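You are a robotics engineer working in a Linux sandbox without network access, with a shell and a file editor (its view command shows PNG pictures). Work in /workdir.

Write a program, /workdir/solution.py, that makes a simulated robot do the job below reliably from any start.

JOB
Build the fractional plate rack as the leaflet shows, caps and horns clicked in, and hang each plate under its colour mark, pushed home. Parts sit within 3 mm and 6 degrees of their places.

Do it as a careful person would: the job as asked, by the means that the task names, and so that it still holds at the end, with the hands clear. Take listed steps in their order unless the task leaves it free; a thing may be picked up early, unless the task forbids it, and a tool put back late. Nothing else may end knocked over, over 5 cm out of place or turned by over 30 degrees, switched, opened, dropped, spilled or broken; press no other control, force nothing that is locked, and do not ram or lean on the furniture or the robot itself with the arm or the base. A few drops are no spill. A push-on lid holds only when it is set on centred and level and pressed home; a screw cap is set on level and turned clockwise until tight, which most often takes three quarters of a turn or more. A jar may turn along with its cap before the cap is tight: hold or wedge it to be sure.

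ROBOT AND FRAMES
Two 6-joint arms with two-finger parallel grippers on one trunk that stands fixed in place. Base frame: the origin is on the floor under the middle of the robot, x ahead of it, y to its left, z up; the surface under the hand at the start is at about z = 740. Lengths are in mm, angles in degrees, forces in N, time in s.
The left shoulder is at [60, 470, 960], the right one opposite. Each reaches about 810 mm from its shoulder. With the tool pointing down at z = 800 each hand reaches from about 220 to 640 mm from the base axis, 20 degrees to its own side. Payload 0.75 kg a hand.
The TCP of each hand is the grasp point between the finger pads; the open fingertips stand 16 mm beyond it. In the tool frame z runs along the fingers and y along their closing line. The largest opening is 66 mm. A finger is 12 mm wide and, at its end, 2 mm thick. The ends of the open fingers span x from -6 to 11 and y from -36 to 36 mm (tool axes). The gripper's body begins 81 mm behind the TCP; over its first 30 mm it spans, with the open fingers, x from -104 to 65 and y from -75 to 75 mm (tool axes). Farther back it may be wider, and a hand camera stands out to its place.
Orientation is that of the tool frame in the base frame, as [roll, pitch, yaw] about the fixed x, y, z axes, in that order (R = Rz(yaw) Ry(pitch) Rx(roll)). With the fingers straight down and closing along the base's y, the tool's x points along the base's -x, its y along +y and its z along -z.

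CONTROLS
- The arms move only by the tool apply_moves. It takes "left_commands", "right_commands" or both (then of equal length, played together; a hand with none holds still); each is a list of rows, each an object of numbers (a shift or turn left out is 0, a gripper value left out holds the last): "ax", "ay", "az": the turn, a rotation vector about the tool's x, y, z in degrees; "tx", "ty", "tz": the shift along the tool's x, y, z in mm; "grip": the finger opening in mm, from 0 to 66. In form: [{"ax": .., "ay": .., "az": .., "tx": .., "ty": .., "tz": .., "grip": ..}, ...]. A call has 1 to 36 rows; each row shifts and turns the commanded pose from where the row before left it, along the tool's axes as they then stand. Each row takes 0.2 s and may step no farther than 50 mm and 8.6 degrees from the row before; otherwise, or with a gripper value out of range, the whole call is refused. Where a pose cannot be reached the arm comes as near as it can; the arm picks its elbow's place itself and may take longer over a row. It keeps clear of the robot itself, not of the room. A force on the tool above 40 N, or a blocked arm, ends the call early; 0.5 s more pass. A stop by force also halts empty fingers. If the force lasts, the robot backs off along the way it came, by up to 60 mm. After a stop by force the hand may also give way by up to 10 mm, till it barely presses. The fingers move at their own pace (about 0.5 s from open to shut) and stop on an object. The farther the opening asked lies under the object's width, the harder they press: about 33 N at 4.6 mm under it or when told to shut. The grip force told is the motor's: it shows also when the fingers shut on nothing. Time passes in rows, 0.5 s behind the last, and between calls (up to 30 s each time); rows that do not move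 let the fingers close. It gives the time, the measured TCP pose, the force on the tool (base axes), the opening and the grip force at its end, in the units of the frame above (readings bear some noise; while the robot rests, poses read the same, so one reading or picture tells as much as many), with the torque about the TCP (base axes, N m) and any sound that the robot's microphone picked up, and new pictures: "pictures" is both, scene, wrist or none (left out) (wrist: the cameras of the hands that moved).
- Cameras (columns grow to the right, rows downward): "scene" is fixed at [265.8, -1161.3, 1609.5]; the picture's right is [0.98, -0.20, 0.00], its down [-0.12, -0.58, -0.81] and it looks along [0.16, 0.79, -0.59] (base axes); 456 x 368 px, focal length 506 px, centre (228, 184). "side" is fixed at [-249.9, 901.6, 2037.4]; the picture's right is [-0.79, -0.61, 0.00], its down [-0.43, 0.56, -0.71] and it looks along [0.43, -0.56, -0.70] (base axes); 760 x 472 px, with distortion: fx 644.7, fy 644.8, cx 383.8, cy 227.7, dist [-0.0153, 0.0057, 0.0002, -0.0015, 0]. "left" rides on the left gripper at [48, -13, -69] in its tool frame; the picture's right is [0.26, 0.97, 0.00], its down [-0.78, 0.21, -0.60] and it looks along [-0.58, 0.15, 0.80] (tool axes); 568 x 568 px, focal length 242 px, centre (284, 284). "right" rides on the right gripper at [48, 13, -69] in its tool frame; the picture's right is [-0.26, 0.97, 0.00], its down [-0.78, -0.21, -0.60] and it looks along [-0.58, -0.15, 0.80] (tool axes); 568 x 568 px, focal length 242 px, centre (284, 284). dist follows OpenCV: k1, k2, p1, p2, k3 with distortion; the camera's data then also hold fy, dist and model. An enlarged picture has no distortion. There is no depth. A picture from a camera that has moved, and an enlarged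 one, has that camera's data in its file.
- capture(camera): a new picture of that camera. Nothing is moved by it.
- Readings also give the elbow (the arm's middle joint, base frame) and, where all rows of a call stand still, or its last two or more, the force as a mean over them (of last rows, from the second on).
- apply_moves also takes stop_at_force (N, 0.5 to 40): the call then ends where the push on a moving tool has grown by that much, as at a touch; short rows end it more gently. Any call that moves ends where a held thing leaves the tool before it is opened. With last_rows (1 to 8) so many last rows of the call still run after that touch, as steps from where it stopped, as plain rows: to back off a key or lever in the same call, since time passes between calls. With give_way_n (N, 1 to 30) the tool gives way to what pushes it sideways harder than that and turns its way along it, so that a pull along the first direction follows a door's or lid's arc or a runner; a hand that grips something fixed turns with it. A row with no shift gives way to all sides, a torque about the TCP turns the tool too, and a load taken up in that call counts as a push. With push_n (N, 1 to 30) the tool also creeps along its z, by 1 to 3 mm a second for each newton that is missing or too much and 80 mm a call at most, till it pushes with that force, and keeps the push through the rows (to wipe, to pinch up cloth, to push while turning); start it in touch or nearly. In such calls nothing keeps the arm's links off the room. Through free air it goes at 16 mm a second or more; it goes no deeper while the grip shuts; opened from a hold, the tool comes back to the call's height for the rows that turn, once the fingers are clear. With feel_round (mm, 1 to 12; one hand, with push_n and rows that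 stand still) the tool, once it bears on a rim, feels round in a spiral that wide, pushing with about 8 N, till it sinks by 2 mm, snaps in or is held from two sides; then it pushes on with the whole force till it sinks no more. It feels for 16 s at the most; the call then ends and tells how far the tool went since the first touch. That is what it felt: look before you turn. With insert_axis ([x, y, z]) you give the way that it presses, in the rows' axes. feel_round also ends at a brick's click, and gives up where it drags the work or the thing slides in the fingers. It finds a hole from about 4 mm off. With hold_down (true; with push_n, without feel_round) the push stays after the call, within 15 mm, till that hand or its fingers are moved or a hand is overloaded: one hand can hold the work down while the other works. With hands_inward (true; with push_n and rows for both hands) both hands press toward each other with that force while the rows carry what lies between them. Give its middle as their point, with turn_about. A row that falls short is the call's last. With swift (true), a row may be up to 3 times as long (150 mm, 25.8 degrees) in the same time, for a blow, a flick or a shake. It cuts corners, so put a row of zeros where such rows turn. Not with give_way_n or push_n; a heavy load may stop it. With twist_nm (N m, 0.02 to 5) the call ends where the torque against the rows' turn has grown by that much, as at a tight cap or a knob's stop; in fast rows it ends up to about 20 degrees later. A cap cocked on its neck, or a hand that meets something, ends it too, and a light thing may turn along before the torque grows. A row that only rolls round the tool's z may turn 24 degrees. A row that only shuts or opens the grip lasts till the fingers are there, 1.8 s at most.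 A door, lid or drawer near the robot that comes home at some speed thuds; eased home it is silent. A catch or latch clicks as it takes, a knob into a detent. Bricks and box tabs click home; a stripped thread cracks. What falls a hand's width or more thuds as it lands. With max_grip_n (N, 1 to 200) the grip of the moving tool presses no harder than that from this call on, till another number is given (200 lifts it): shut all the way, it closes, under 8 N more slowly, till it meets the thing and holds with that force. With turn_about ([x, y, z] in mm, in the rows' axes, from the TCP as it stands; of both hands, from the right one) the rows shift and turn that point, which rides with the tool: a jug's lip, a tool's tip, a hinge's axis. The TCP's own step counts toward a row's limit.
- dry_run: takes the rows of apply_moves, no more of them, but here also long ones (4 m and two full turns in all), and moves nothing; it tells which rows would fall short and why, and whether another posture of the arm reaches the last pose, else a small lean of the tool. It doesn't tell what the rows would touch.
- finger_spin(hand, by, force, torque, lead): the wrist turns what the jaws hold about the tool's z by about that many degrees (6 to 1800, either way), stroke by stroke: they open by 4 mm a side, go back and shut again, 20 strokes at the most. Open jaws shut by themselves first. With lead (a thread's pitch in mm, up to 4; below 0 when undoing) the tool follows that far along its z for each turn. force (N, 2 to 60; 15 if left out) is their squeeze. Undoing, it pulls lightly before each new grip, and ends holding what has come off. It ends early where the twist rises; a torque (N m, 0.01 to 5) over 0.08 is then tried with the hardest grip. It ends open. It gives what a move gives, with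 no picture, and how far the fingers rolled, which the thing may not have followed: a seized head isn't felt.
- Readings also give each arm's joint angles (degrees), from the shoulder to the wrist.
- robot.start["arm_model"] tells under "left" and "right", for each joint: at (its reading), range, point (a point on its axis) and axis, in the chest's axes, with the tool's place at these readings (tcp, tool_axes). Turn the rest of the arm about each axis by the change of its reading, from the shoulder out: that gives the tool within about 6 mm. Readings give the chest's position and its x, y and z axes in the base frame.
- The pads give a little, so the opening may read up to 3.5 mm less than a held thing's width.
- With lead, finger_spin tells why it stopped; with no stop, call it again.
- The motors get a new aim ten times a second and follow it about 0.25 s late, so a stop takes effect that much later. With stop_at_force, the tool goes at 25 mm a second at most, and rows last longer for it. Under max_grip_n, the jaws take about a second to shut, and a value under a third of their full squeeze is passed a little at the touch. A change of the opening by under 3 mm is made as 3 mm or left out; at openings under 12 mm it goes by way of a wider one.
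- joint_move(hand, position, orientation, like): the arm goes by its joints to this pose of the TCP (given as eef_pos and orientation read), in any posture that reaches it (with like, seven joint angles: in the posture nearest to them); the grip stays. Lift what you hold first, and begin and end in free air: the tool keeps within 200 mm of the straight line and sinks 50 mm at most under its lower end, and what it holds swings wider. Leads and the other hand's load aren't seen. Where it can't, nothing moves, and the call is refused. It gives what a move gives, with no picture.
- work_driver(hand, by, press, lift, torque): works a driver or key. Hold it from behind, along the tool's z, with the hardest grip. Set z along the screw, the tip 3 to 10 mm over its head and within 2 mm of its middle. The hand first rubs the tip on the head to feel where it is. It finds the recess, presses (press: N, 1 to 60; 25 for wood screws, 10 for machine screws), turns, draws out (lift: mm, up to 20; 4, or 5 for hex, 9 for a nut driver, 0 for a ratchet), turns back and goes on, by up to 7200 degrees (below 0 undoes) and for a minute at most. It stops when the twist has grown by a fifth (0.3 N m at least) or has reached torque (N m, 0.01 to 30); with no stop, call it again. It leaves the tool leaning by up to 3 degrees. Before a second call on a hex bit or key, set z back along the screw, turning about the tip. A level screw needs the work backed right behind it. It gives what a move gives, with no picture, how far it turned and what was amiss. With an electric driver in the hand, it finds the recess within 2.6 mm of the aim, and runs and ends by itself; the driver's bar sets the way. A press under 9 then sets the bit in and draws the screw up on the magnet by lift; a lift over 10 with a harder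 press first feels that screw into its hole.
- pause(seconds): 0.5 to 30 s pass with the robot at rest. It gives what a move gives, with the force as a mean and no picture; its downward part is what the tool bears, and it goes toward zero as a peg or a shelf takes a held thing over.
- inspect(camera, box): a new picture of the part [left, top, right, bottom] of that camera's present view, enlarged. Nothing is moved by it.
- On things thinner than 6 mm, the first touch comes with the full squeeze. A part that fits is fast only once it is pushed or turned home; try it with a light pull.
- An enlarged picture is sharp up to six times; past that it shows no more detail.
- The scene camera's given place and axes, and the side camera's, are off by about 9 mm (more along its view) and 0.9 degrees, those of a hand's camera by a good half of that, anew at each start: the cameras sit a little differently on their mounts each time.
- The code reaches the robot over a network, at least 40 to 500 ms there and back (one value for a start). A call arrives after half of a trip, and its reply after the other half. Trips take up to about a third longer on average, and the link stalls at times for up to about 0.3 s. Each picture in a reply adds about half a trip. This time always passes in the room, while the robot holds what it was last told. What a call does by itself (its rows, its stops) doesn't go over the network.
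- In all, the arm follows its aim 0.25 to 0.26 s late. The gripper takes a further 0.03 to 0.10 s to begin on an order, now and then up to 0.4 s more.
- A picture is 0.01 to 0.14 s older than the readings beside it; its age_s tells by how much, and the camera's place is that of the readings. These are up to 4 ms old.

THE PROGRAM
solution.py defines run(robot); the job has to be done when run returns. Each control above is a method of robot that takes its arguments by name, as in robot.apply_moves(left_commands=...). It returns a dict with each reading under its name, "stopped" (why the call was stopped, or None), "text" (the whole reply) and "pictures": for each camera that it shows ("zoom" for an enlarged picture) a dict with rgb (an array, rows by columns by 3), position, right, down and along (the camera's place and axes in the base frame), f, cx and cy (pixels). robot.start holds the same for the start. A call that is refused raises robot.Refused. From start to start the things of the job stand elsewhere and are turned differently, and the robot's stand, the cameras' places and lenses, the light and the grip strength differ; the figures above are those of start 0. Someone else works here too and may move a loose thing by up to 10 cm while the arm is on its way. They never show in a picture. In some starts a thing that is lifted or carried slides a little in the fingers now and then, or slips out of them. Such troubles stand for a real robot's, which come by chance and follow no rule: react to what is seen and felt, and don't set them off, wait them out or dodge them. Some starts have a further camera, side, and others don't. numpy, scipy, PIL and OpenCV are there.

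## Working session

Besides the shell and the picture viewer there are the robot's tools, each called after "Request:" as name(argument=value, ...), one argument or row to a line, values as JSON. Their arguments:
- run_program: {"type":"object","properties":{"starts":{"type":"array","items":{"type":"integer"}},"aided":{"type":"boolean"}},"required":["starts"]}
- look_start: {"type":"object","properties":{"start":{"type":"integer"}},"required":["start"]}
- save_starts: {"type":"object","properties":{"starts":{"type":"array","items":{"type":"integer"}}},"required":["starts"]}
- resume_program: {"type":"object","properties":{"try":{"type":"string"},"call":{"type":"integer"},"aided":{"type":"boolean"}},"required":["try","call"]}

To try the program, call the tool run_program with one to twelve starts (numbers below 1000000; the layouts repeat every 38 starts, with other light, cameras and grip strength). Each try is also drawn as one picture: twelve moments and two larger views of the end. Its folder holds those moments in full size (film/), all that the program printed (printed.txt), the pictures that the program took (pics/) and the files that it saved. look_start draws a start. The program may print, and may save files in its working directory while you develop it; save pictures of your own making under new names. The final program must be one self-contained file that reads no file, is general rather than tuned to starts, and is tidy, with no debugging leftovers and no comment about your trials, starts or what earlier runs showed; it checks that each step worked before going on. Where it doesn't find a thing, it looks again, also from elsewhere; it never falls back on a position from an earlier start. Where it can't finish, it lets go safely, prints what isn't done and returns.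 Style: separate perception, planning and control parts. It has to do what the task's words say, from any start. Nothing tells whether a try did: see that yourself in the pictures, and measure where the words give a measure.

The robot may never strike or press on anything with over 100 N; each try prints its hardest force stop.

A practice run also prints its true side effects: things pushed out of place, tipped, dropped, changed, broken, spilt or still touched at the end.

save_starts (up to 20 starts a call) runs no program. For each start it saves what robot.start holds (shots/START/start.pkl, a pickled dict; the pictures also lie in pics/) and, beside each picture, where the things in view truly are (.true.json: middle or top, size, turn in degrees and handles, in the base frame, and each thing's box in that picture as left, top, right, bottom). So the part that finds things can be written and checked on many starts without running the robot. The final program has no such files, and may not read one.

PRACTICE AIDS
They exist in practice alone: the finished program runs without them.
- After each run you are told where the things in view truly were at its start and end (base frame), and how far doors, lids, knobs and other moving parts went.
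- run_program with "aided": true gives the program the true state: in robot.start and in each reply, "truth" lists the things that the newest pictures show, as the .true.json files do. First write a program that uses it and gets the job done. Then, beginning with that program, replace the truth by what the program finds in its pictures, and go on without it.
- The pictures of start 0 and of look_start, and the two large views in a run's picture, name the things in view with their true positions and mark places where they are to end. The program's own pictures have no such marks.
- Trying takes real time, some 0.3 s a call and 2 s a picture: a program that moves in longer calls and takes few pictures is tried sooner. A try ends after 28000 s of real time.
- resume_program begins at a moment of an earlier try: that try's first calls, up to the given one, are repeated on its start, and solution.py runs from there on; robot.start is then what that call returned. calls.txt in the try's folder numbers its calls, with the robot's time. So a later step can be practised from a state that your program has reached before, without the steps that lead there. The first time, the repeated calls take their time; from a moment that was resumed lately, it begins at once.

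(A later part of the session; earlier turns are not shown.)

```bash
cd /workdir && cat parts/60_planning.py
```

```text
# ======================================================================================
# Planning: grasps, presses, lookouts and routes that are within reach and touch nothing else
# ======================================================================================

APPROACH_PLAY, RELEASE_PLAY, STANDOFF = 18.0, 8.0, 40.0

# `tool`: in the part's frame.  `cost` counts where the part is to be seated, `passing` where it is only passed on.
# `shut`: the grasp that this one becomes if the closing fingers swing the part round.
# `shallow`: the fingers get so little of the part that they go on till they touch what it lies on.
Grasp = namedtuple('Grasp', 'tool width depth cost passing shut shallow', defaults=[None, False])
Place = namedtuple('Place', 'pose way_in taking sides seat', defaults=[False, tuple(SHOULDERS), True])
Transfer = namedtuple('Transfer', 'cost arm grasp tools')
NO_TRANSFER = Transfer(np.inf, None, None, None)


def place_of(part):
    """Where a part is picked up.  The panel and the caps may lie far off, so they are drawn inward as they rise."""
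    inward = unit(min((shoulder - part.position for shoulder in SHOULDERS.values()), key=np.linalg.norm))
    slant = inward * {'panel': [0, 0.7, 0], 'cap': [0.5, 0.5, 0]}.get(part.kind, 0)
    return Place(part.pose, -LIFTS[part.kind] * (EZ + slant), taking=True, seat=False)


def pointing(tip, along, across):
    """The tool's pose with its fingertips at a point, given its z and roughly its y."""
    along = unit(along)
    across = unit(across - (across @ along) * along)
    axes = np.c_[np.cross(across, along), across, along]
    return pose(tip - axes @ TIP, axes)


def leaning(*turns):
    """Straight down, turned by some degrees about each of some axes in turn."""
    along = -EZ
    for axis, degrees in turns:
        along = rot(axis * degrees * DEG) @ along
    return along


def panel_grasps():
    """The panel is put in by a pinch on its top; one that has fallen over is picked up by a hole and its end."""
    for y, lean, skew, s in product((-30, -15, 0, 15, 30), range(-50, 51, 10), range(0, -21, -5), SIDES):
        tool, shut = (pointing([0, y, PANEL_HEIGHT - 20], leaning((EY, each), (EX, lean)), s * EX)
                      for each in (skew, max(skew, -5)))
        cost = (-skew / 7.5) ** 2.5
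        yield Grasp(tool, 12, 30, cost, cost, Grasp(shut, 12, 30, 0, 0))
    width = PANEL_HALF - HOLE_PITCH - HOLE_RADIUS + 0.5
    for face, end, lean, s in product(SIDES, SIDES, range(-20, 21, 10), SIDES):
        tip = [face * 0.5, end * (PANEL_HALF - width / 2), HOLE_HEIGHT]
        yield Grasp(pointing(tip, rot(lean * DEG * EY) @ (face * EX), s * EY), width, 12, np.inf, 10 + (lean / 15) ** 2)


def cap_grasps():
    """Only a pinch on its legs and from above can seat a cap; the others serve to turn it over."""
    leans = [*product(range(-50, 51, 5), range(-10, 11, 5)), *product((-160, -135, -110, -80, 80, 110, 135, 160), [0])]
    for (across, width), (lean, skew), s in product(((EX, 30.2), (EY, 21)), leans, SIDES):
        along = leaning((np.cross(across, EZ), skew), (across, lean))
        seats = width > 30 and abs(lean) <= 50
        tip = -4 * EZ if seats else along - 3.5 * EZ if width > 30 else 2 * along - 2 * EZ
        yield Grasp(pointing(tip, along, s * across), width, 12 if seats else 20,
                    (lean / 40) ** 2 + (skew / 8) ** 2 if seats else np.inf, (skew / 8) ** 2 + (width < 30))


def horn_grasps():
    """A horn is pushed in best from behind its nose, and passed on best from near its peg."""
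    for x, lean, s in product((-12, -4, 4, 14), (-90, -60, -30, *range(0, 71, 10)), SIDES):
        along = leaning((EY, -lean))
        cost = ((70 - lean) / 30) ** 2 + abs(x + 8) / 50 if lean >= 0 else np.inf
        passing = (14 - x) / 5 + max(lean, 0) / 40
        yield Grasp(pointing(x * EX + 4 * along, along, s * EY), 2 * HORN_RADIUS, 32, cost, passing)


def ring_grasps(radius, bore, thickness, *_):
    """A ring is hung by a pinch on its faces; one that lies flat or leans on something is picked up by its wall."""
    deepest = bore + 2.5 + 0.2 * (radius - bore)
    for lean in (-40, -20, 0, 20, 40):
        tool = pointing((deepest + TIP_HALF * abs(np.sin(lean * DEG))) * EZ, leaning((EX, lean)), EX)
        cost = (lean / (2.5 * (radius - bore))) ** 2
        yield Grasp(tool, thickness, radius - deepest + 4, cost, cost)
    for (skew, lean), s in product(((-10, 0), (10, 0), *product([0], range(-60, 61, 15))), SIDES):
        tip = [thickness / 2 - 1.2 - TIP_HALF * abs(np.sin(lean * DEG)), 0, (radius + bore) / 2]
        yield Grasp(pointing(tip, rot(np.array([0, skew, lean]) * DEG) @ EX, s * EZ), radius - bore, thickness + 6,
                    np.inf, 3 + abs(skew) / 5 + (lean / 20) ** 2, shallow=True)


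def touches(spots, direction, straightness):
    """The (cost, pose) of the tool in which its shut fingertips press in a direction on some (cost, point) spots."""
    tools = []
    for lean, roll, spin in product(range(0, 81, 10), range(-60, 61, 15), range(0, 360, 45)):
        along = leaning((EY, -lean), (EX, roll))
        off_line = np.arccos(np.clip(along @ direction, -1, 1)) / DEG
        if off_line < 62:
            shape = pointing(np.zeros(3), along, rot(along * spin * DEG) @ np.cross(along, EX + 1e-3 * EZ))
            corners = apply(shape, np.r_[FINGER[:4], FINGER[:4] * np.array([1, -1, 1])])
            shape = shifted(shape, -np.average(corners, axis=0, weights=np.exp(2 * corners @ direction)))
            tools += [(cost + (off_line / straightness) ** 2, shifted(shape, point)) for cost, point in spots]
    return tools


def straddles(middle, run_up):
    """The (cost, poses) by which an open hand comes to stand astride some middle on a horn, its tips just above that.

    The near finger runs up along the horn; the hand leans back meanwhile, so that the far one clears the panel.
    """
    near_tip = np.array([-33.0, 0, HORN_RADIUS + 4.5])
    for roll, s in product(range(-30, 31, 10), SIDES):
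        upright = pointing(near_tip * EZ, -EZ, s * EX)
        leant = motion(np.r_[0, 0, 0, -30 * DEG * EY], near_tip) @ upright
        yield (roll / 25) ** 2, [middle @ pose(rotation=rot(roll * DEG * EX)) @ tool
                                 for tool in (shifted(leant, -run_up * EX), leant, upright, backed(upright, 60))]


def turns_of(kind):
    """The turns that leave a part looking the same."""
    flips = [np.eye(3)] if kind in ('panel', 'horn') else [np.eye(3), rot(np.pi * EZ)]
    spins = range(0, 360, 10) if kind in ROUND else [0]
    return [pose(rotation=flip @ rot(spin * DEG * EX)) for flip in flips for spin in spins]


GRASPS = {'panel': list(panel_grasps()), 'cap': list(cap_grasps()), 'horn': list(horn_grasps()),
          **{kind: list(ring_grasps(*ring)) for kind, ring in RINGS.items()}}
TURNS = {kind: turns_of(kind) for kind in SOLIDS}
FINGER_SKIN = np.vstack([finger_solids(FINGER, 0, False)[1].skin(5), finger_solids(CARRIAGE, 0, False)[1].skin(10)])
BODY_SKIN = np.vstack([solid.skin(12) for solid in HAND_BODY])
CAMERA_SKIN = block([-11, -11, -22], [11, 11, 1], GRIPPER_GREY).skin(8)


def most_alike(kind, goal, near):
    """Of the poses that look like the goal, the one that is turned least from another."""
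    goal = max((goal @ turn for turn in TURNS[kind]), key=lambda alike: np.trace(alike[:3, :3].T @ near[:3, :3]))
    return goal @ pose(rotation=rot(EX * rotvec(inverse(goal) @ near)[0])) if kind in ROUND else goal


def pinched(kind, grasp, hold):
    """A part's pose in the tool's frame, shifted to where the shut fingers must have it."""
    slid = hold @ inverse(most_alike(kind, inverse(grasp.tool), hold))
    return shifted(hold, ((TIP - apply(slid, TIP)) @ slid[:3, 1]) * slid[:3, 1])


def has_slid(kind, hold, before):
    """Whether a part lies in the hand far from where it lay before."""
    way = difference(hold, most_alike(kind, before, hold))
    return np.linalg.norm(way[:3]) > 8 or np.linalg.norm(way[3:]) > 12 * DEG


def approach(grasp, tool):
    return [backed(tool, back) for back in (0, grasp.depth, grasp.depth + STANDOFF)]


def pivoting(kind, where, tool):
    """The cost of the torque with which a part's weight turns it between the fingertips."""
    lever = apply(where, SOLIDS[kind][0].centre) - apply(tool, TIP)
    return (np.cross(lever, WEIGHTS[kind] * EZ) @ tool[:3, 1] / 70) ** 2


def hand_cloud(arm, opening, load=None):
    """Points on the hand, and on a load given as (kind, hold), with the room that each should have."""
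    finger = FINGER_SKIN + EY * opening / 2
    points = np.vstack([finger, finger * [1, -1, 1], BODY_SKIN, apply(arm.mount, CAMERA_SKIN)])
    margins = np.clip(2.5 + 0.1 * (TIP[2] - points[:, 2]), 0, 8)
    if load:
        skin = apply(load[1], SKINS[load[0]])
        points, margins = np.r_[points, skin], np.r_[margins, np.full(len(skin), 4.0)]
    return points, margins


class Obstacles:
    """Some bodies, and the table or another floor."""

    def __init__(self, bodies, floor=TABLE_Z):
        self.floor = floor
        self.solids = [(inverse(body.pose), solid) for body in bodies for solid in body.solids]
        corners = [apply(body.pose, solid.corners) for body in bodies for solid in body.solids]
        self.low, self.high = np.array([c.min(0) for c in corners]), np.array([c.max(0) for c in corners])

    def room(self, tool, cloud, scale=1.0):
        """The least share of its margin that any point of a cloud keeps; 1 if all keep all of it."""
        points, margins = apply(tool, cloud[0]), scale * cloud[1]
        share = min(((points[:, 2] - self.floor) / margins).min(), 1.0)
        low, high = points - margins[:, None], points + margins[:, None]
        for k in np.nonzero(((self.low < high.max(0)) & (self.high > low.min(0))).all(1))[0]:
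            near = ((self.low[k] < high) & (self.high[k] > low)).all(1)
            if near.any():
                frame, solid = self.solids[k]
                share = min(share, (-solid.depth(apply(frame, points[near])) / margins[near]).min())
        return share

    def crowding(self, tools, cloud, scale=1.0):
        """The cost of the tightest of some poses of a cloud."""
        share = 1.0
        for tool in tools:
            share = min(share, self.room(tool, cloud, scale))
            if share < 0.3:
                return np.inf
        return 12 * (1 - share) ** 2


def strain(arm, *tools):
    """The cost of the worst of some poses of the tool; infinite beyond reach or near a joint's limit.

    Poses like those in which the arm has had a mishap cost more.
    """
    worst = 0.0
    for tool in tools:
        q = arm.calibration.joints(tool) if tool[2, 2] < 0.2 else None
        if q is None:
            return np.inf
        wrist = tool[:3, 3] - WRIST_TO_TCP * tool[:3, 2]
        if np.hypot(*(wrist - SHOULDERS[arm.side])[:2]) < 170 or wrist[2] < 1130 - 1.4 * wrist[0]:
            return np.inf
        if min(wrist[0], tool[0, 3]) < 330 and meets_trunk(arm.side, q):
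            return np.inf
        waist, shoulder, elbow, roll, pitch, spin = q / DEG
        if not (abs(waist) < 100 and -90 < shoulder < 68.5 and 24 < elbow < 155 and abs(roll) < 140
                and 14 < pitch < 110 and abs(spin) < 160):
            return np.inf
        mishaps = sum(np.exp(-np.sum((difference(tool, other) / sigmas(50, 20)) ** 2)) for other in arm.mishaps)
        nearness = np.maximum([(shoulder - 64) / 3, (65 - elbow) / 20, (35 - pitch) / 12], 0)
        worst = max(worst, nearness @ nearness + (roll / 90) ** 2 + (spin / 130) ** 4 + 4 * mishaps)
    return worst


def arm_spheres(arm, q, bare):
    """Spheres that hold an arm, and unless it is taken `bare`, its fingers and its load."""
    tool, elbow = arm.calibration.tool(q), elbow_of(arm.side, q)
    wrist = tool[:3, 3] - WRIST_TO_TCP * tool[:3, 2]
    spheres = [(*point, 45) for point in (*np.linspace(SHOULDERS[arm.side], elbow, 5), *np.linspace(elbow, wrist, 6))]
    spheres += [(*apply(tool, point), radius) for point, radius in (
        ((0, 0, -145), 50), ((-75, 0, -108), 40), ((50, 0, -80), 30), ((0, 0, -55), 38),
        *(((0, y, -92), 35) for y in (-45, 0, 45)))]
    if not bare:
        spheres += [(*apply(tool, point), 40) for point in ((0, 0, -5), (0, -35, -55), (0, 35, -55))]
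        if arm.held:
            spheres += [(*point, 15) for point in apply(tool @ arm.hold, SKINS[arm.held.kind][::8])]
    return np.array(spheres)


def arms_gap(arm, postures, other, q, bare=False):
    """The least distance between one arm in any of some postures and the other arm."""
    mine, theirs = np.vstack([arm_spheres(arm, posture, bare) for posture in postures]), arm_spheres(other, q, bare)
    return (np.linalg.norm(mine[:, None, :3] - theirs[:, :3], axis=2) - mine[:, 3:] - theirs[:, 3]).min()


def closeness(arm, tools, other, q):
    """The cost of how near an arm comes, in some poses of its tool, to another that works at the same spot."""
    gap = arms_gap(arm, [arm.calibration.joints(tool) for tool in tools], other, q, bare=True)
    return np.inf if gap < 20 else (max(60 - gap, 0) / 25) ** 2


def price(option):
    """The cost of an option, which comes first in it."""
    return option[0]


def cheapest(options, extra_cost, limit=np.inf):
    """The (cost, option) that is cheapest once a further cost, dearer to work out, is added."""
    best = (np.inf, None)
    for cost, option in sorted(options, key=price):
        if cost >= min(best[0], limit):
            break
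        best = min(best, (cost + extra_cost(option), option), key=price)
    return best


class Planner:
    ARMS_GAP = 35.0

    def __init__(self, scene, arms):
        self.scene, self.arms = scene, arms

    def transfer(self, part, places, holds=None):
        """The best of some (arm, grasp) holds for a part at each of some Places, with the tool's poses there."""
        rest = self.scene.obstacles(part)
        others, around = Obstacles(rest), [Obstacles(rest + [part.at(place.pose)]) for place in places]

        def options(arm, grasp, place):
            for turn in TURNS[part.kind]:
                tool = place.pose @ turn @ (grasp.shut if grasp.shut and not place.taking else grasp).tool
                cost = strain(arm, tool, shifted(tool, -place.way_in), backed(tool, grasp.depth + STANDOFF))
                outward = max(tool[1, 2] * np.sign(SHOULDERS[arm.side][1]), 0)
                yield cost + pivoting(part.kind, place.pose, tool) + (outward / 0.3) ** 2, tool

        def crowding(arm, grasp, place, obstacles, tool):
            ways_in = [shifted(tool, -share * place.way_in) for share in (0, 0.5, 1)]
            opening = min(grasp.width + (APPROACH_PLAY if place.taking else RELEASE_PLAY), 66)
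            return (obstacles.crowding(approach(grasp, tool), hand_cloud(arm, opening))
                    + others.crowding(ways_in, hand_cloud(arm, grasp.width)))

        ways = []
        for arm, grasp in holds or product(self.arms.values(), GRASPS[part.kind]):
            cost = grasp.cost if places[-1].seat else grasp.passing
            if cost < np.inf and all(arm.side in place.sides for place in places):
                choices = [list(options(arm, grasp, place)) for place in places]
                ways.append((cost + sum(min(cost for cost, _ in each) for each in choices), cost, arm, grasp, choices))
        best = NO_TRANSFER
        for bound, cost, arm, grasp, choices in sorted(ways, key=price):
            if bound >= best.cost:
                break
            tools = []
            for place, each, obstacles in zip(places, choices, around):
                extra, tool = cheapest(each, partial(crowding, arm, grasp, place, obstacles), best.cost - cost)
                cost, tools = cost + extra, tools + [tool]
                if cost >= best.cost:
                    break
            else:
                best = Transfer(cost, arm, grasp, tools)
        return best

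    def picking(self, parts, place):
        """Which of some parts to pick up, and how, so that it can be brought to a Place or else be passed on."""
        def direct(part):
            return self.transfer(part, [place_of(part), place])

        def relayed(part):
            plan = self.transfer(part, [place_of(part)])
            if part.kind != 'cap' or not plan.arm:
                return plan
            return self.stopover(part, place, lambda stop: self.transfer(part, [place_of(part), stop]))[1]

        for way in (direct, relayed):
            plan, part = min(((way(part), part) for part in parts), key=lambda pair: pair[0].cost)
            if plan.arm:
                return part, plan
        raise Trouble(f'the {parts[0].kind} is out of reach')

    def placing(self, arm, place):
        """How an arm can bring its load to a Place, as it lies in the hand or else as it nearly lies there."""
        lying = arm.grasp._replace(tool=inverse(arm.hold))
        plan = self.transfer(arm.held, [place], [(arm, lying)])
        if plan.arm or has_slid(arm.held.kind, arm.hold, inverse(arm.grasp.tool)):
            return plan
        return self.transfer(arm.held, [place], [(arm, arm.grasp)])

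    def _takings(self, giver, taker, place):
        """The (cost, grasp, pose in the giver's frame) in which one hand can take the other's load on to a Place.

        The panel may also be taken just to be handed back.
        """
        part, hand = giver.held, Obstacles([giver.hand.at(np.eye(4))], floor=-np.inf)
        for grasp in GRASPS[part.kind]:
            handed_back = part.kind == 'panel' and grasp.cost == np.inf
            onward = 10 + grasp.passing if handed_back else self.transfer(part, [place], [(taker, grasp)]).cost
            shut, wide = (hand_cloud(taker, min(grasp.width + play, 66)) for play in (0, APPROACH_PLAY))
            for tool in (giver.hold @ turn @ grasp.tool for turn in TURNS[part.kind]):
                if onward < np.inf and (tool[2, 2] < 0.3 or np.linalg.norm(tool[:3, 3]) > 200):
                    yield (onward + hand.crowding([tool], shut, 2) + hand.crowding(approach(grasp, tool), wide, 2.5),
                           grasp, tool)

    def handover(self, giver, taker, place):
        """The tool's pose in which one arm can offer its load, and how the other takes it from there to a Place."""
        part, toward = giver.held, np.sign(SHOULDERS[taker.side][1])
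        takings = sorted(self._takings(giver, taker, place), key=price)[:120]
        around, options = Obstacles(self.scene.obstacles(part)), []
        for lean, yaw, spin in product((0, 25, 50, 75), (0, 30) if part.kind in ROUND else (60, 90), range(0, 360, 30)):
            along = leaning((EX, toward * lean), (EZ, -toward * yaw))
            offer = pointing(np.zeros(3), along, rot(along * spin * DEG) @ np.cross(along, EY + 1e-3 * EX))
            offer = shifted(offer, [370, 0, TABLE_Z + 210] - apply(offer @ giver.hold, part.solids[0].centre))
            giving = strain(giver, offer, backed(offer, 70)) + pivoting(part.kind, offer @ giver.hold, offer)
            for cost, grasp, tool in takings * int(giving < np.inf):
                tools = approach(grasp, offer @ tool)
                cost += giving + strain(taker, *tools[::2]) + pivoting(part.kind, offer @ giver.hold, tools[0])
                options.append((cost, (offer, grasp, tools)))

        def hindrance(option):
            offer, _, tools = option
            return (closeness(taker, tools, giver, giver.calibration.joints(offer))
                    + around.crowding(tools, hand_cloud(taker, 66), 4))

        cost, best = cheapest(options, hindrance)
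        if best is None:
            raise Trouble(f'the {part.kind} cannot be passed to the other hand')
        return best[0], Transfer(cost, taker, best[1], best[2][:1])

    def stops(self, part):
        """The free Places on the table where a part can be put down."""
        around, skin = Obstacles(self.scene.obstacles(part)), SKINS[part.kind]
        for x, y, rest in product((340, 300), (-60, 0, 60), resting_poses(part.kind)[::3]):
            where = on_table(x, y, 0) @ rest
            if around.room(shifted(where, 21 * EZ), (skin, np.full(len(skin), 20.0))) == 1:
                yield Place(where, -LIFTS[part.kind] * EZ, seat=False)

    def stopover(self, part, place, bringing):
        """A Place on the table from which a part can be taken anew to another, and the plan that brings it there.

        A part that has to be turned far may need a second stop on the same spot.
        """
        stops = list(self.stops(part))
        options = sorted(((plan.cost, (stop, plan)) for stop, plan in zip(stops, map(bringing, stops))), key=price)

        def onward(stop, goal):
            return self.transfer(part, [place_of(part.at(stop.pose)), goal]).cost

        def by_second_stop(option):
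            seconds = [stop for stop in stops if np.allclose(stop.pose[:2, 3], option[0].pose[:2, 3])]
            return cheapest([(onward(option[0], stop), stop) for stop in seconds], lambda stop: onward(stop, place))[0]

        return (cheapest(options, lambda option: onward(option[0], place))[1]
                or cheapest(options[:8], by_second_stop)[1] or (None, NO_TRANSFER))

    def press(self, body, where, tools, way_in, busy=None):
        """The cost, the arm and the best of some (cost, pose) of the tool to press a body to where it belongs.

        A `busy` arm stays where it is.
        """
        direction, arms = unit(way_in), [arm for arm in self.arms.values() if arm is not busy]
        obstacles = Obstacles(self.scene.obstacles(body) + ([busy.hand] if busy else []))
        pressed = Obstacles([body.at(where)])
        options = [(cost + strain(arm, tool, shifted(tool, -way_in)), (arm, tool))
                   for (cost, tool), arm in product(tools, arms)]

        def crowding(option):
            arm, tool = option
            tools, cloud = [shifted(tool, -share * way_in) for share in (0.05, 0.5, 1)], hand_cloud(arm, 0)
            cost = closeness(arm, tools, busy, busy.q) if busy else 0
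            return cost if cost == np.inf else (cost + obstacles.crowding(tools, cloud)
                                                + pressed.crowding([shifted(tool, -3.5 * direction)], cloud))

        return cheapest(options, crowding)

    def straddle(self, part, ways):
        """The arm and the best of some (cost, poses) that take its open hand past everything but a part."""
        obstacles = Obstacles(self.scene.obstacles(part))
        options = [(cost + strain(arm, *way) + np.linalg.norm(arm.tool[:3, 3] - part.position) / 200, (arm, way))
                   for (cost, way), arm in product(ways, self.arms.values())]
        plan = cheapest(options, lambda option: obstacles.crowding(option[1], hand_cloud(option[0], 66)))[1]
        if plan is None:
            raise Trouble(f'neither hand can push the {part.kind} home')
        return plan

    def lookout(self, arm, points, busy, postures, distances):
        """The joint angles from which an arm's camera sees some points past the busy arm in its postures."""
        middle, obstacles = points.mean(0), Obstacles(self.scene.obstacles())
        cloud, sideways = hand_cloud(arm, 66), np.sign(SHOULDERS[arm.side][1])
        gaze = unit(arm.eye[:3, 2] + EZ)
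        tools = []
        for far, turn, rise, roll in product(distances, (0, 20, 40, 60), (15, 30, 45), (-90, -45, 0, 45, 90)):
            away = rot(-sideways * turn * DEG * EZ) @ rot(rise * DEG * EY) @ -EX
            upright = pointing(np.zeros(3), -away, np.cross(-away, -EZ))[:3, :3]
            axes = rot(roll * DEG * away) @ upright @ rot(np.cross(gaze, EZ))
            tools.append((0.5, pose(middle + far * away - axes @ arm.eye[:3, 3], axes)))

        def cost(tool):
            away = (tool @ arm.eye)[:3, 3] - middle
            far = np.linalg.norm(away)
            return (strain(arm, tool) + (max(far - distances[0], 0) / 110) ** 2 + (max(distances[0] - far, 0) / 40) ** 2
                    + (np.arccos(-away[0] / far) / (55 * DEG)) ** 4)

        def hindrance(tool):
            q, camera = arm.calibration.joints(tool), tool @ arm.eye
            local = apply(inverse(camera), points)
            if (abs(local[:, :2]) > local[:, 2:]).any() or arms_gap(busy, postures, arm, q) < self.ARMS_GAP + 15:
                return np.inf
            if min(arms_gap(busy, postures[:1], arm, way) for way in sampled([arm.q, q], 15 * DEG)) < self.ARMS_GAP:
                return np.inf
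            hands = [Body('hand', hand_solids(66), tool), busy.hand.at(busy.calibration.tool(postures[-1]))]
            sight = points - camera[:3, 3]
            hidden = cast(hands, camera[:3, 3], unit(sight))[0] < np.linalg.norm(sight, axis=1)
            return 8 * hidden.mean() + (np.inf if obstacles.room(tool, cloud, 4) < 1 else 0)

        tool = cheapest([(move + cost(tool), tool) for move, tool in [(0, arm.tool), *tools]], hindrance)[1]
        return None if tool is None else arm.calibration.joints(tool)

    def route(self, arm, goal, grip=None, busy=None):
        """The corners of a free joint path to a posture: straight there, or by way of a raised arm."""
        obstacles = Obstacles(self.scene.obstacles(arm.held) + ([busy.hand] if busy else []))
        cloud = hand_cloud(arm, min(arm.opening, 66 if grip is None else grip), arm.held and (arm.held.kind, arm.hold))
        ends = np.array([apply(arm.calibration.tool(q), TIP) for q in (arm.q, goal)])

        def room(corners):
            share = min(arms_gap(arm, sampled(corners), busy, busy.q, bare=True) / 25, 1.0) if busy else 1.0
            for tool in map(arm.calibration.tool, sampled(corners)):
                from_ends = np.linalg.norm(ends - apply(tool, TIP), axis=1)
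                if from_ends[0] > 8 or np.linalg.norm(difference(tool, arm.tool)[3:]) > 4 * DEG:
                    share = min(share, obstacles.room(tool, cloud, np.clip(0.3 + from_ends.min() / 20, 0, 3.5)))
                if share < 0:
                    break
            return share

        def lifts(q):
            tool = arm.calibration.tool(q)
            inward = unit((SHOULDERS[arm.side] - tool[:3, 3]) * [1, 1, 0])
            shifts = [height * (EZ + share * inward) for height, share in ((40, 0.4), (90, 0.4), (100, 0), (170, 0.3))]
            shifts += [-120 * tool[:3, 2], 60 * EZ + 130 * inward]
            ways = [(np.linalg.norm(shift) + 30 * strain(arm, shifted(tool, shift)), shifted(tool, shift))
                    for shift in shifts]
            return [(0, q), (250, q - 20 * DEG * np.eye(6)[1])] + [
                (cost, arm.calibration.joints(way)) for cost, way in ways if cost < np.inf]

        routes = [(up + down, [arm.q, first, last, goal])
                  for (up, first), (down, last) in product(lifts(arm.q), lifts(goal))]
        best = (0.0, None)
        for _, corners in sorted(routes, key=price):
            if (share := room(corners)) > best[0]:
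                best = (share, corners)
            if best[0] == 1:
                break
        if best[0] < 0.4:
            raise Trouble(f'there is no free way for the {arm.side} arm')
        return best[1]
```

```bash
cd /workdir && cat parts/70_handling.py parts/50_control.py
```

```text
# ======================================================================================
# Handling: the two arms at work, guided by the cameras
# ======================================================================================

class Worker:
    """Picks parts up, passes them on, lines them up, puts them down and presses them."""

    HOLD_DOWN, NUDGES, LIGHT_TOUCH = 18.0, (6, 8), 18.0
    LOOKOUTS = ((330, 260), (330, 450), (480, 330), (300, 160))

    def __init__(self, robot):
        self.link = Link(robot)
        self.arms = {side: Arm(self.link, side) for side in SHOULDERS}
        self.arms['left'].twin, self.arms['right'].twin = self.arms['right'], self.arms['left']
        self.sight = Sight(self.link, self.arms)
        self.scene = self.planner = None

    def holder(self, part):
        return next((arm for arm in self.arms.values() if arm.held is part), None)

    @staticmethod
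    def rest_posture(arm, x=330.0, y=450.0):
        return backward(arm.side, pointing([x, y * np.sign(SHOULDERS[arm.side][1]), 1010], leaning((EY, -10)), EY))

    def survey(self):
        """Finds the kit, first from one pair of lookouts and then from others."""
        for lookout in self.LOOKOUTS:
            for arm in self.arms.values():
                arm.follow([arm.q, self.rest_posture(arm, *lookout)], grip=66)
                if arm.eye is arm.mount:
                    self.sight.find_eye(arm)
            if self.sight.find_kit():
                self.scene, self.planner = self.sight.scene, Planner(self.sight.scene, self.arms)
                return
        raise Trouble('the kit is nowhere to be seen')

    def stand_back(self, *lookout):
        """Takes both hands, open, to their rest or to a pair of lookouts; the lower one goes first."""
        for arm in sorted(self.arms.values(), key=lambda arm: arm.tool[2, 3]):
            goal = self.rest_posture(arm, *lookout)
            if abs(goal - arm.q).max() > 3 * DEG:
                self.travel(arm, goal, 66)

    def find(self, part, guesses=()):
        """Looks for a part where it may well be and then all over the table, from one lookout after the other.

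        If it is nowhere plainly seen, the best sighting is taken that has least often proved false.
        """
        fits = []
        for lookout in (None, *self.LOOKOUTS):
            if lookout:
                self.stand_back(*lookout)
            fits += self.sight.search(part, guesses)
            if fits and fits[-1].plain:
                break
        if not fits:
            raise Trouble(f'the {part.kind} is nowhere to be seen')
        part.pose = max(fits, key=lambda fit: (
            fit.plain, -sum(np.linalg.norm(fit.pose[:3, 3] - place) < 8 for place in part.missed), fit.merit)).pose

    def travel(self, arm, goal, grip=None, onward=()):
        """Goes to a posture by a free route; an empty other hand makes way for that and for the onward poses."""
        other = arm.twin
        try:
            corners = self.planner.route(arm, goal, grip, other if other.held else None)
        except Trouble:
            arm.mishaps.append(arm.calibration.tool(goal))
            raise
        postures = [q for q in (*sampled(corners, 8 * DEG), *map(arm.calibration.joints, onward)) if q is not None]
        if not other.held and arms_gap(arm, postures, other, other.q) < Planner.ARMS_GAP:
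            other.follow(self.planner.route(other, self.rest_posture(other)))
        arm.follow(corners, grip=grip)

    def travel_to(self, arm, tool, grip=None, onward=()):
        goal = arm.calibration.joints(tool)
        if goal is None:
            raise Trouble(f'the {arm.side} arm cannot reach there')
        self.travel(arm, goal, grip, onward)

    def watch(self, arm, part, where, onward=()):
        """Has the other hand's camera watch a part in some pose; gives that camera's name, or None if it cannot."""
        other, skin = arm.twin, SKINS[part.kind]
        postures = [q for q in (arm.q, *map(arm.calibration.joints, onward)) if q is not None]
        goal = self.planner.lookout(other, apply(where, skin[::len(skin) // 25]), arm, postures,
                                    (330, 390) if part.kind == 'panel' else (240, 300, 360))
        if goal is None:
            return None
        if abs(goal - other.q).max() > DEG or other.opening < 60:
            other.follow(self.planner.route(other, goal, 66, arm), grip=66)
        return other.side

    def views_of(self, part, arm, watcher):
        """A part as the hand's own camera sees it, and enlarged as the watching one does."""
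        return [self.sight.look(arm.side)] + ([self.sight.close_up(watcher, part)] if watcher else [])

    def grasp(self, part, plan):
        """Closes a hand on a part, looking at it afresh from two distances before the fingers go round it."""
        arm, grasp, tool = plan.arm, plan.grasp, plan.tools[0]
        relative, opening, part.firm = inverse(part.pose) @ tool, min(grasp.width + APPROACH_PLAY, 66), False
        self.travel_to(arm, backed(tool, grasp.depth + STANDOFF), opening, [tool])
        for shift, turn, back in ((4, 5, grasp.depth + 2), (1.5, 2, 0)):
            prior = spread([shift, shift, shift if self.holder(part) else 1],
                           [1, 2, turn / 3 if part.kind == 'panel' else turn])
            if not self.sight.locate(part, [part.pose], [self.sight.look(arm.side)], prior):
                part.missed.append(part.position)
                arm.line(backed(tool, grasp.depth + STANDOFF))
                raise Trouble(f'the {part.kind} is no longer where it was')
            part.pose = most_alike(part.kind, part.pose, tool @ inverse(relative))
            arm.settle(backed(part.pose @ relative, back), tool[:3, 2], 1.6 if back == 0 else 2.5)
        if grasp.shallow:
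            arm.line(backed(part.pose @ relative, -1.5), pace=0.2, touching=True)
        arm.grip(0)
        if not grasp.width - 3.5 < arm.opening < grasp.width + 2.5:
            part.missed.append(part.position)
            arm.mishaps.append(arm.tool)
            arm.grip(opening)
            arm.line(backed(arm.tool, grasp.depth + STANDOFF))
            raise Trouble(f'the fingers did not close on the {part.kind}')
        shut = grasp.shut or grasp
        part.pose = arm.tool @ inverse(shut.tool) @ grasp.tool @ inverse(arm.tool) @ part.pose
        arm.take(part, shut)

    def pick_up(self, part, plan):
        self.grasp(part, plan)
        plan.arm.line(shifted(plan.arm.tool, -place_of(part).way_in))

    def measure_load(self, arm, watcher):
        """Finds how the part lies in the hand: about as it lay before, or else swung round the fingertips."""
        part, views = arm.held, self.views_of(arm.held, arm, watcher)
        part.pose, tip = arm.tool @ pinched(part.kind, arm.grasp, arm.hold), apply(arm.tool, TIP)
        prior = spread([2.5, 0.25, 2.5], [2.5, 5, 2], arm.tool[:3, :3])
        swung = [motion(np.r_[0, 0, 0, turn * DEG * arm.tool[:3, 1]], tip) @ part.pose for turn in range(-75, 76, 25)]
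        if not (self.sight.locate(part, [part.pose], views, prior, tip)
                or self.sight.locate(part, swung, views, 7 * prior, tip)):
            raise Trouble(f'the {part.kind} is not to be seen in the hand')
        arm.hold = inverse(arm.tool) @ part.pose

    @staticmethod
    def tool_for(arm, goal):
        """The pose of the tool that puts its load at a goal."""
        return most_alike(arm.held.kind, goal, arm.held.pose) @ inverse(arm.hold)

    def line_up(self, arm, watcher, goal, direction, points, tolerance):
        """Brings some points of the load, by sight and along a direction, to where they lie in a goal pose."""
        planned = arm.hold
        for _ in range(3):
            self.measure_load(arm, watcher)
            if has_slid(arm.held.kind, arm.hold, planned):
                raise Trouble(f'the {arm.held.kind} has slid in the fingers')
            tool, in_hand = self.tool_for(arm, goal), apply(arm.hold, points)
            if arm.miss(tool, direction, in_hand) < 10:
                break
            arm.line(shifted(tool, -arm.RUN_UP * direction))
        arm.settle(tool, direction, tolerance, in_hand)

    def carry(self, plan, place):
        """Carries the load to where its way in begins; gives the camera that watches there."""
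        arm, tool = plan.arm, plan.tools[-1]
        self.travel_to(arm, shifted(tool, -place.way_in), onward=[tool])
        return self.watch(arm, arm.held, shifted(place.pose, -place.way_in / 2), [tool])

    def let_go(self, arm):
        arm.release(min(arm.grasp.width + RELEASE_PLAY, 66))
        arm.line(backed(arm.tool, arm.grasp.depth + STANDOFF))

    def hand_over(self, giver, place):
        """Passes the load to the other hand, so that that one can bring it to a Place."""
        part, taker = giver.held, giver.twin
        offer, plan = self.planner.handover(giver, taker, place)
        taken = inverse(offer @ giver.hold) @ plan.tools[0]
        self.travel_to(giver, offer)
        self.measure_load(giver, None)
        self.grasp(part, plan._replace(tools=[part.pose @ taken]))
        self.let_go(giver)

    def _set_down(self, plan, place):
        arm, part, watcher = plan.arm, plan.arm.held, self.carry(plan, place)
        self.line_up(arm, watcher, shifted(place.pose, -0.3 * place.way_in), -EZ, np.zeros((1, 3)), 1.5)
        arm.line(self.tool_for(arm, place.pose), pace=0.2, touching=True)
        self.let_go(arm)
        part.pose = most_alike(part.kind, place.pose, part.pose)

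    def put_down(self, arm, onward):
        """Sets the load on the table, so that it can be taken anew to a Place."""
        place, plan = self.planner.stopover(arm.held, onward, partial(self.planner.placing, arm))
        if place is None:
            raise Trouble(f'the {arm.held.kind} cannot be brought to its place')
        self._set_down(plan, place)

    def put_back(self, arm, origin):
        """Lets go of the load where it came from, or else on a free spot of the table."""
        for place in (Place(origin, -LIFTS[arm.held.kind] * EZ, seat=False), *self.planner.stops(arm.held)):
            plan = self.planner.placing(arm, place)
            if plan.arm:
                return self._set_down(plan, place)
        raise Trouble(f'the {arm.held.kind} cannot be put down')

    def lay_down(self, arm):
        """Lowers the load where it is till it rests on something, and lets go of it."""
        height = apply(arm.held.pose, SKINS[arm.held.kind])[:, 2].min() - TABLE_Z
        arm.line(shifted(arm.tool, -height * EZ), pace=0.2, touching=True, stop_at_force=self.LIGHT_TOUCH)
        self.let_go(arm)

    def _touch(self, plan, way_in):
        """Brings shut fingertips along their way in to where a plan has them press; gives where they came from."""
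        (arm, tool), direction = plan, unit(way_in)
        start = shifted(tool, -way_in)
        self.travel_to(arm, shifted(start, -15 * direction), 0, [tool])
        self.sight.look(arm.side)
        arm.settle(start, direction, 1.5)
        arm.line(shifted(tool, direction), pace=0.25, touching=True, stop_at_force=self.LIGHT_TOUCH)
        return shifted(start, -15 * direction)

    def press(self, part, seat, tools, way_in):
        """Pushes a part into its seat with shut fingertips, in the best of some poses; gives the arm."""
        plan = self.planner.press(part, seat, tools, way_in)[1]
        if plan is None:
            raise Trouble(f'neither hand can press the {part.kind}')
        arm, start = plan[0], self._touch(plan, way_in)
        arm.push(apply(arm.tool, TIP), unit(way_in), self.NUDGES)
        part.pose = seat
        arm.line(start)
        return arm

    def clamp(self, part, seat, ways, width):
        """Pushes a ring home between fingers that close to the width of its stack and the panel; gives the arm.

        With the far finger behind the panel the opening alone sets the ring's place, and nothing is leant on.
        """
        arm, (start, leant, upright, above) = self.planner.straddle(part, ways)
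        inward = unit(leant[:3, 3] - start[:3, 3])
        arm.grip(66)
        self.travel_to(arm, shifted(start, -arm.RUN_UP * inward), onward=[upright, above])
        self.sight.look(arm.side)
        arm.settle(start, inward, 1.5)
        arm.line(leant, pace=0.2, touching=True)
        arm.line(upright, touching=True)
        arm.grip(width + 5, width)
        part.pose = seat
        arm.grip(min(width + APPROACH_PLAY, 66))
        arm.line(above)
        return arm

    @contextmanager
    def holding_down(self, busy, spots):
        """Has the other hand press down meanwhile, on the best of some spots given for each of some bodies."""
        plan = min((self.planner.press(body, body.pose, touches(each, -EZ, 70), -15 * EZ, busy)
                    for body, each in spots.items()), key=price)[1]
        if plan is None:
            yield None
            return
        arm, start = plan[0], self._touch(plan, -15 * EZ)
        steady = partial(arm.exert, TIP, -self.HOLD_DOWN * EZ)
        steady()
        try:
            yield steady
        finally:
            arm.exert(TIP, np.zeros(3))
            arm.line(start)


# ======================================================================================
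# Control: moving one arm and its fingers
# ======================================================================================

class Trouble(Exception):
    """A step has not gone as planned."""


# A fit or a plan that has nothing to work on ends in a ValueError.
FAILURES = (Trouble, ValueError)


class Link:
    """The robot's controls, and the clicks that its replies have told of."""

    def __init__(self, robot):
        self.robot, self.start, self.heard = robot, robot.start, Counter()

    def call(self, control, **arguments):
        try:
            reply = getattr(self.robot, control)(**arguments)
        except self.robot.Refused as refusal:
            raise Trouble(f'a call was refused: {refusal}') from refusal
        self.heard.update(re.findall('snap|pop', ' '.join(re.findall('heard: .*', reply['text']))))
        return reply


class Arm:
    """One arm.  Poses given to it and by it are true poses of the tool in the base frame."""

    ROW_SHIFT, ROW_TURN, MOST_ROWS = 38.0, 7 * DEG, 36
    RUN_UP, MOST_LAG, MOST_GIVE, LASTING, WAIST_TORQUE = 7.0, 19.0, 7.0, 8.0, 9400.0

    def __init__(self, link, side):
        self.link, self.side = link, side
        self._read(link.start)
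        self.mount = inverse(forward(side, self.q)) @ given_camera(link.start['pictures'][side])
        self.eye = self.mount
        self.calibration, self.drive = Calibration(side), Drive(side, self.q)
        self.held = self.hold = self.grasp = self.twin = None
        self.mishaps = []

    def _read(self, reply):
        axes = Rotation.from_euler('xyz', reply[f'{self.side}_orientation'], degrees=True).as_matrix()
        self.q = backward(self.side, pose(reply[f'{self.side}_eef_pos'], axes), reached=True)
        self.opening, self.force = reply[f'{self.side}_grip_width'], np.array(reply[f'{self.side}_wrist_force'])
        self.reply = reply

    def _call(self, rows, **options):
        """Plays rows; false if the call was stopped, which makes both arms' commands the measured poses."""
        before, reply = self.q, self.link.call('apply_moves', **{f'{self.side}_commands': rows}, **options)
        for arm in (self, self.twin):
            arm._read(reply)
            if reply['stopped']:
                arm.drive.restart(arm.q, 3.0)
        self.calibration.travelled(abs(self.q - before).sum())
        for arm in (self, self.twin):
            arm._mind_load()
        return not reply['stopped']

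    def _mind_load(self):
        part = self.held
        if part:
            part.pose = self.tool @ self.hold
            if self.opening < self.grasp.width / 2 or f'({self.side} hand): the held thing left' in self.reply['text']:
                self.forget()
                self.line(backed(self.tool, 30))
                raise Trouble(f'the {part.kind} has slipped from the fingers')

    @property
    def tool(self):
        return self.calibration.tool(self.q)

    @property
    def hand(self):
        return Body('hand', hand_solids(max(self.opening, 0.0)), self.tool)

    def recalibrate(self, camera, covariance):
        self.calibration.learn(self.q, self.eye, camera, covariance)
        if self.held:
            self.held.pose = self.tool @ self.hold

    def _straight(self, start, goal):
        """The joint path along a straight line."""
        way = difference(goal, start)
        count = int(np.linalg.norm(way[:3]) / 10 + np.linalg.norm(way[3:]) / (4 * DEG)) + 1
        path = [self.calibration.joints(moved(start, way * k / count)) for k in range(count + 1)]
        if any(q is None for q in path) or abs(np.diff(path, axis=0)).max() > 40 * DEG:
            raise Trouble(f'the {self.side} arm cannot follow the line')
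        return path

    def _timed(self, corners, pace):
        """A joint path cut into rows, eased in and out.

        It is slow where the elbow is nearly straight, since the joints' friction then reads as a large force.
        """
        dense = sampled(corners)
        pace = np.clip((np.sin(np.minimum(dense[1:, 2] - ELBOW_OFFSET, 1)) / 0.8) ** 2, min(pace, 0.25), pace)
        tools = [forward(self.side, q) for q in dense]
        steps = np.array([difference(b, a) for a, b in zip(tools, tools[1:])])
        rows = np.maximum.reduce([
            np.linalg.norm(steps[:, :3], axis=1) / self.ROW_SHIFT, np.linalg.norm(steps[:, 3:], axis=1) / self.ROW_TURN,
            abs(np.diff(dense, axis=0)).max(1) / (1.5 * self.ROW_TURN)])
        length = np.r_[0, np.cumsum(1e-6 + rows / pace)]
        speed = np.ones(int(length[-1] + 2.5))
        speed[0], speed[-2:] = 0.5, (0.5, 0.2)
        times = np.cumsum(speed) * length[-1] / speed.sum()
        return np.array([np.interp(times, length, angles) for angles in dense.T]).T

    def _play(self, path, grip=None, **options):
        """Takes the joints along a path that is cut into rows; false if that was stopped.

        The fingers close as it begins, or open as it ends.
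        """
        rows = self.drive.moving(np.vstack([self.q, path]))
        if grip is not None:
            rows[0 if grip < self.opening else max(len(rows) - 3, 0)]['grip'] = grip
        return all(self._call(rows[first:first + self.MOST_ROWS], **options)
                   for first in range(0, len(rows), self.MOST_ROWS))

    def follow(self, *legs, pace=1.0, touching=False, **options):
        """Goes along joint paths, and back the same way if it is stopped or held up.

        `touching` says that the hand or its load may end on something.
        """
        start, path = self.q, np.vstack([self._timed(leg, pace) for leg in legs])
        arrived = self._play(path, **options) or 'stop_at_force' in options
        if arrived and not touching:
            arrived = np.linalg.norm(difference(self.tool, self.calibration.tool(path[-1]))[:3]) < self.MOST_LAG
        if not arrived:
            self.mishaps += [] if touching else [self.tool]
            passed = path[:np.linalg.norm(path - self.q, axis=1).argmin()]
            self._play(self._timed([self.q, *passed[::-1], start], pace))
        if not touching and 'out of reach' not in self.reply['text']:
            self.drive.learn(self.q)
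        if not arrived:
            raise Trouble(f'the {self.side} arm has met something')

    def line(self, *goals, pace=0.5, **options):
        legs = [self._straight(start, goal) for start, goal in zip([self.tool, *goals], goals)]
        self.follow(*legs, pace=pace, **options)

    def miss(self, goal, direction, points=(TIP,)):
        """The farthest that any of some points of the tool's frame lies from its goal, mainly across a direction."""
        gaps = apply(goal, points) - apply(self.tool, points)
        return np.linalg.norm(gaps - 0.6 * np.outer(gaps @ direction, direction), axis=1).max()

    def settle(self, goal, direction, tolerance, points=(TIP,), tries=4):
        """Comes up to a pose in free air along a direction, so that the joints' play is taken up for going on."""
        for _ in range(tries):
            behind = (goal[:3, 3] - self.tool[:3, 3]) @ direction
            self.line(*([shifted(goal, -self.RUN_UP * direction)] if behind < self.RUN_UP else []), goal)
            if self.miss(goal, direction, points) < tolerance:
                break

    def grip(self, *openings):
        self._call([{'grip': opening} for opening in openings])

    def exert(self, point, *forces):
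        """Has the tool, held up where it is, exert some forces in turn at one of its points; the last one stays."""
        if np.any(forces) or self.drive.pressed.any():
            self._call([row for force in forces for row in self.drive.pressing(self.q, point, force)])

    def _bearable(self, point, force):
        """A force at a point, with as much added sideways as keeps its torque within what the waist can give."""
        lever = point - SHOULDERS[self.side]
        torque = np.cross(lever, force)[2]
        return force - EY * (torque - np.clip(torque, -self.WAIST_TORQUE, self.WAIST_TORQUE)) / lever[0]

    def push(self, point, direction, forces, steady=None, downward=0.0):
        """Presses on a point with one force after the other, till something snaps or gives way.

        Each is eased within its call, since the robot gives up a command that stays far from its joints.
        `steady` is called to take up the other hand's part in this again after a stop.
        """
        start, point, snaps = self.tool, apply(inverse(self.tool), point), self.link.heard['snap']
        for force in forces:
            if steady and self.reply['stopped']:
                steady()
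            full = self._bearable(apply(start, point), force * direction - downward * EZ)
            self.exert(point, full, full, full, min(force, self.LASTING) * direction - downward * EZ)
            given = np.linalg.norm(apply(self.tool, point) - apply(start, point))
            if self.link.heard['snap'] > snaps or given > self.MOST_GIVE:
                break
        self.exert(point, np.zeros(3))

    def take(self, part, grasp):
        self.held, self.hold, self.grasp = part, inverse(self.tool) @ part.pose, grasp
        self.drive.bear((apply(self.hold, part.solids[0].centre), WEIGHTS[part.kind] * EZ))

    def forget(self):
        self.held = None
        self.drive.bear(None)

    def release(self, opening):
        self.forget()
        self.grip(opening)
```

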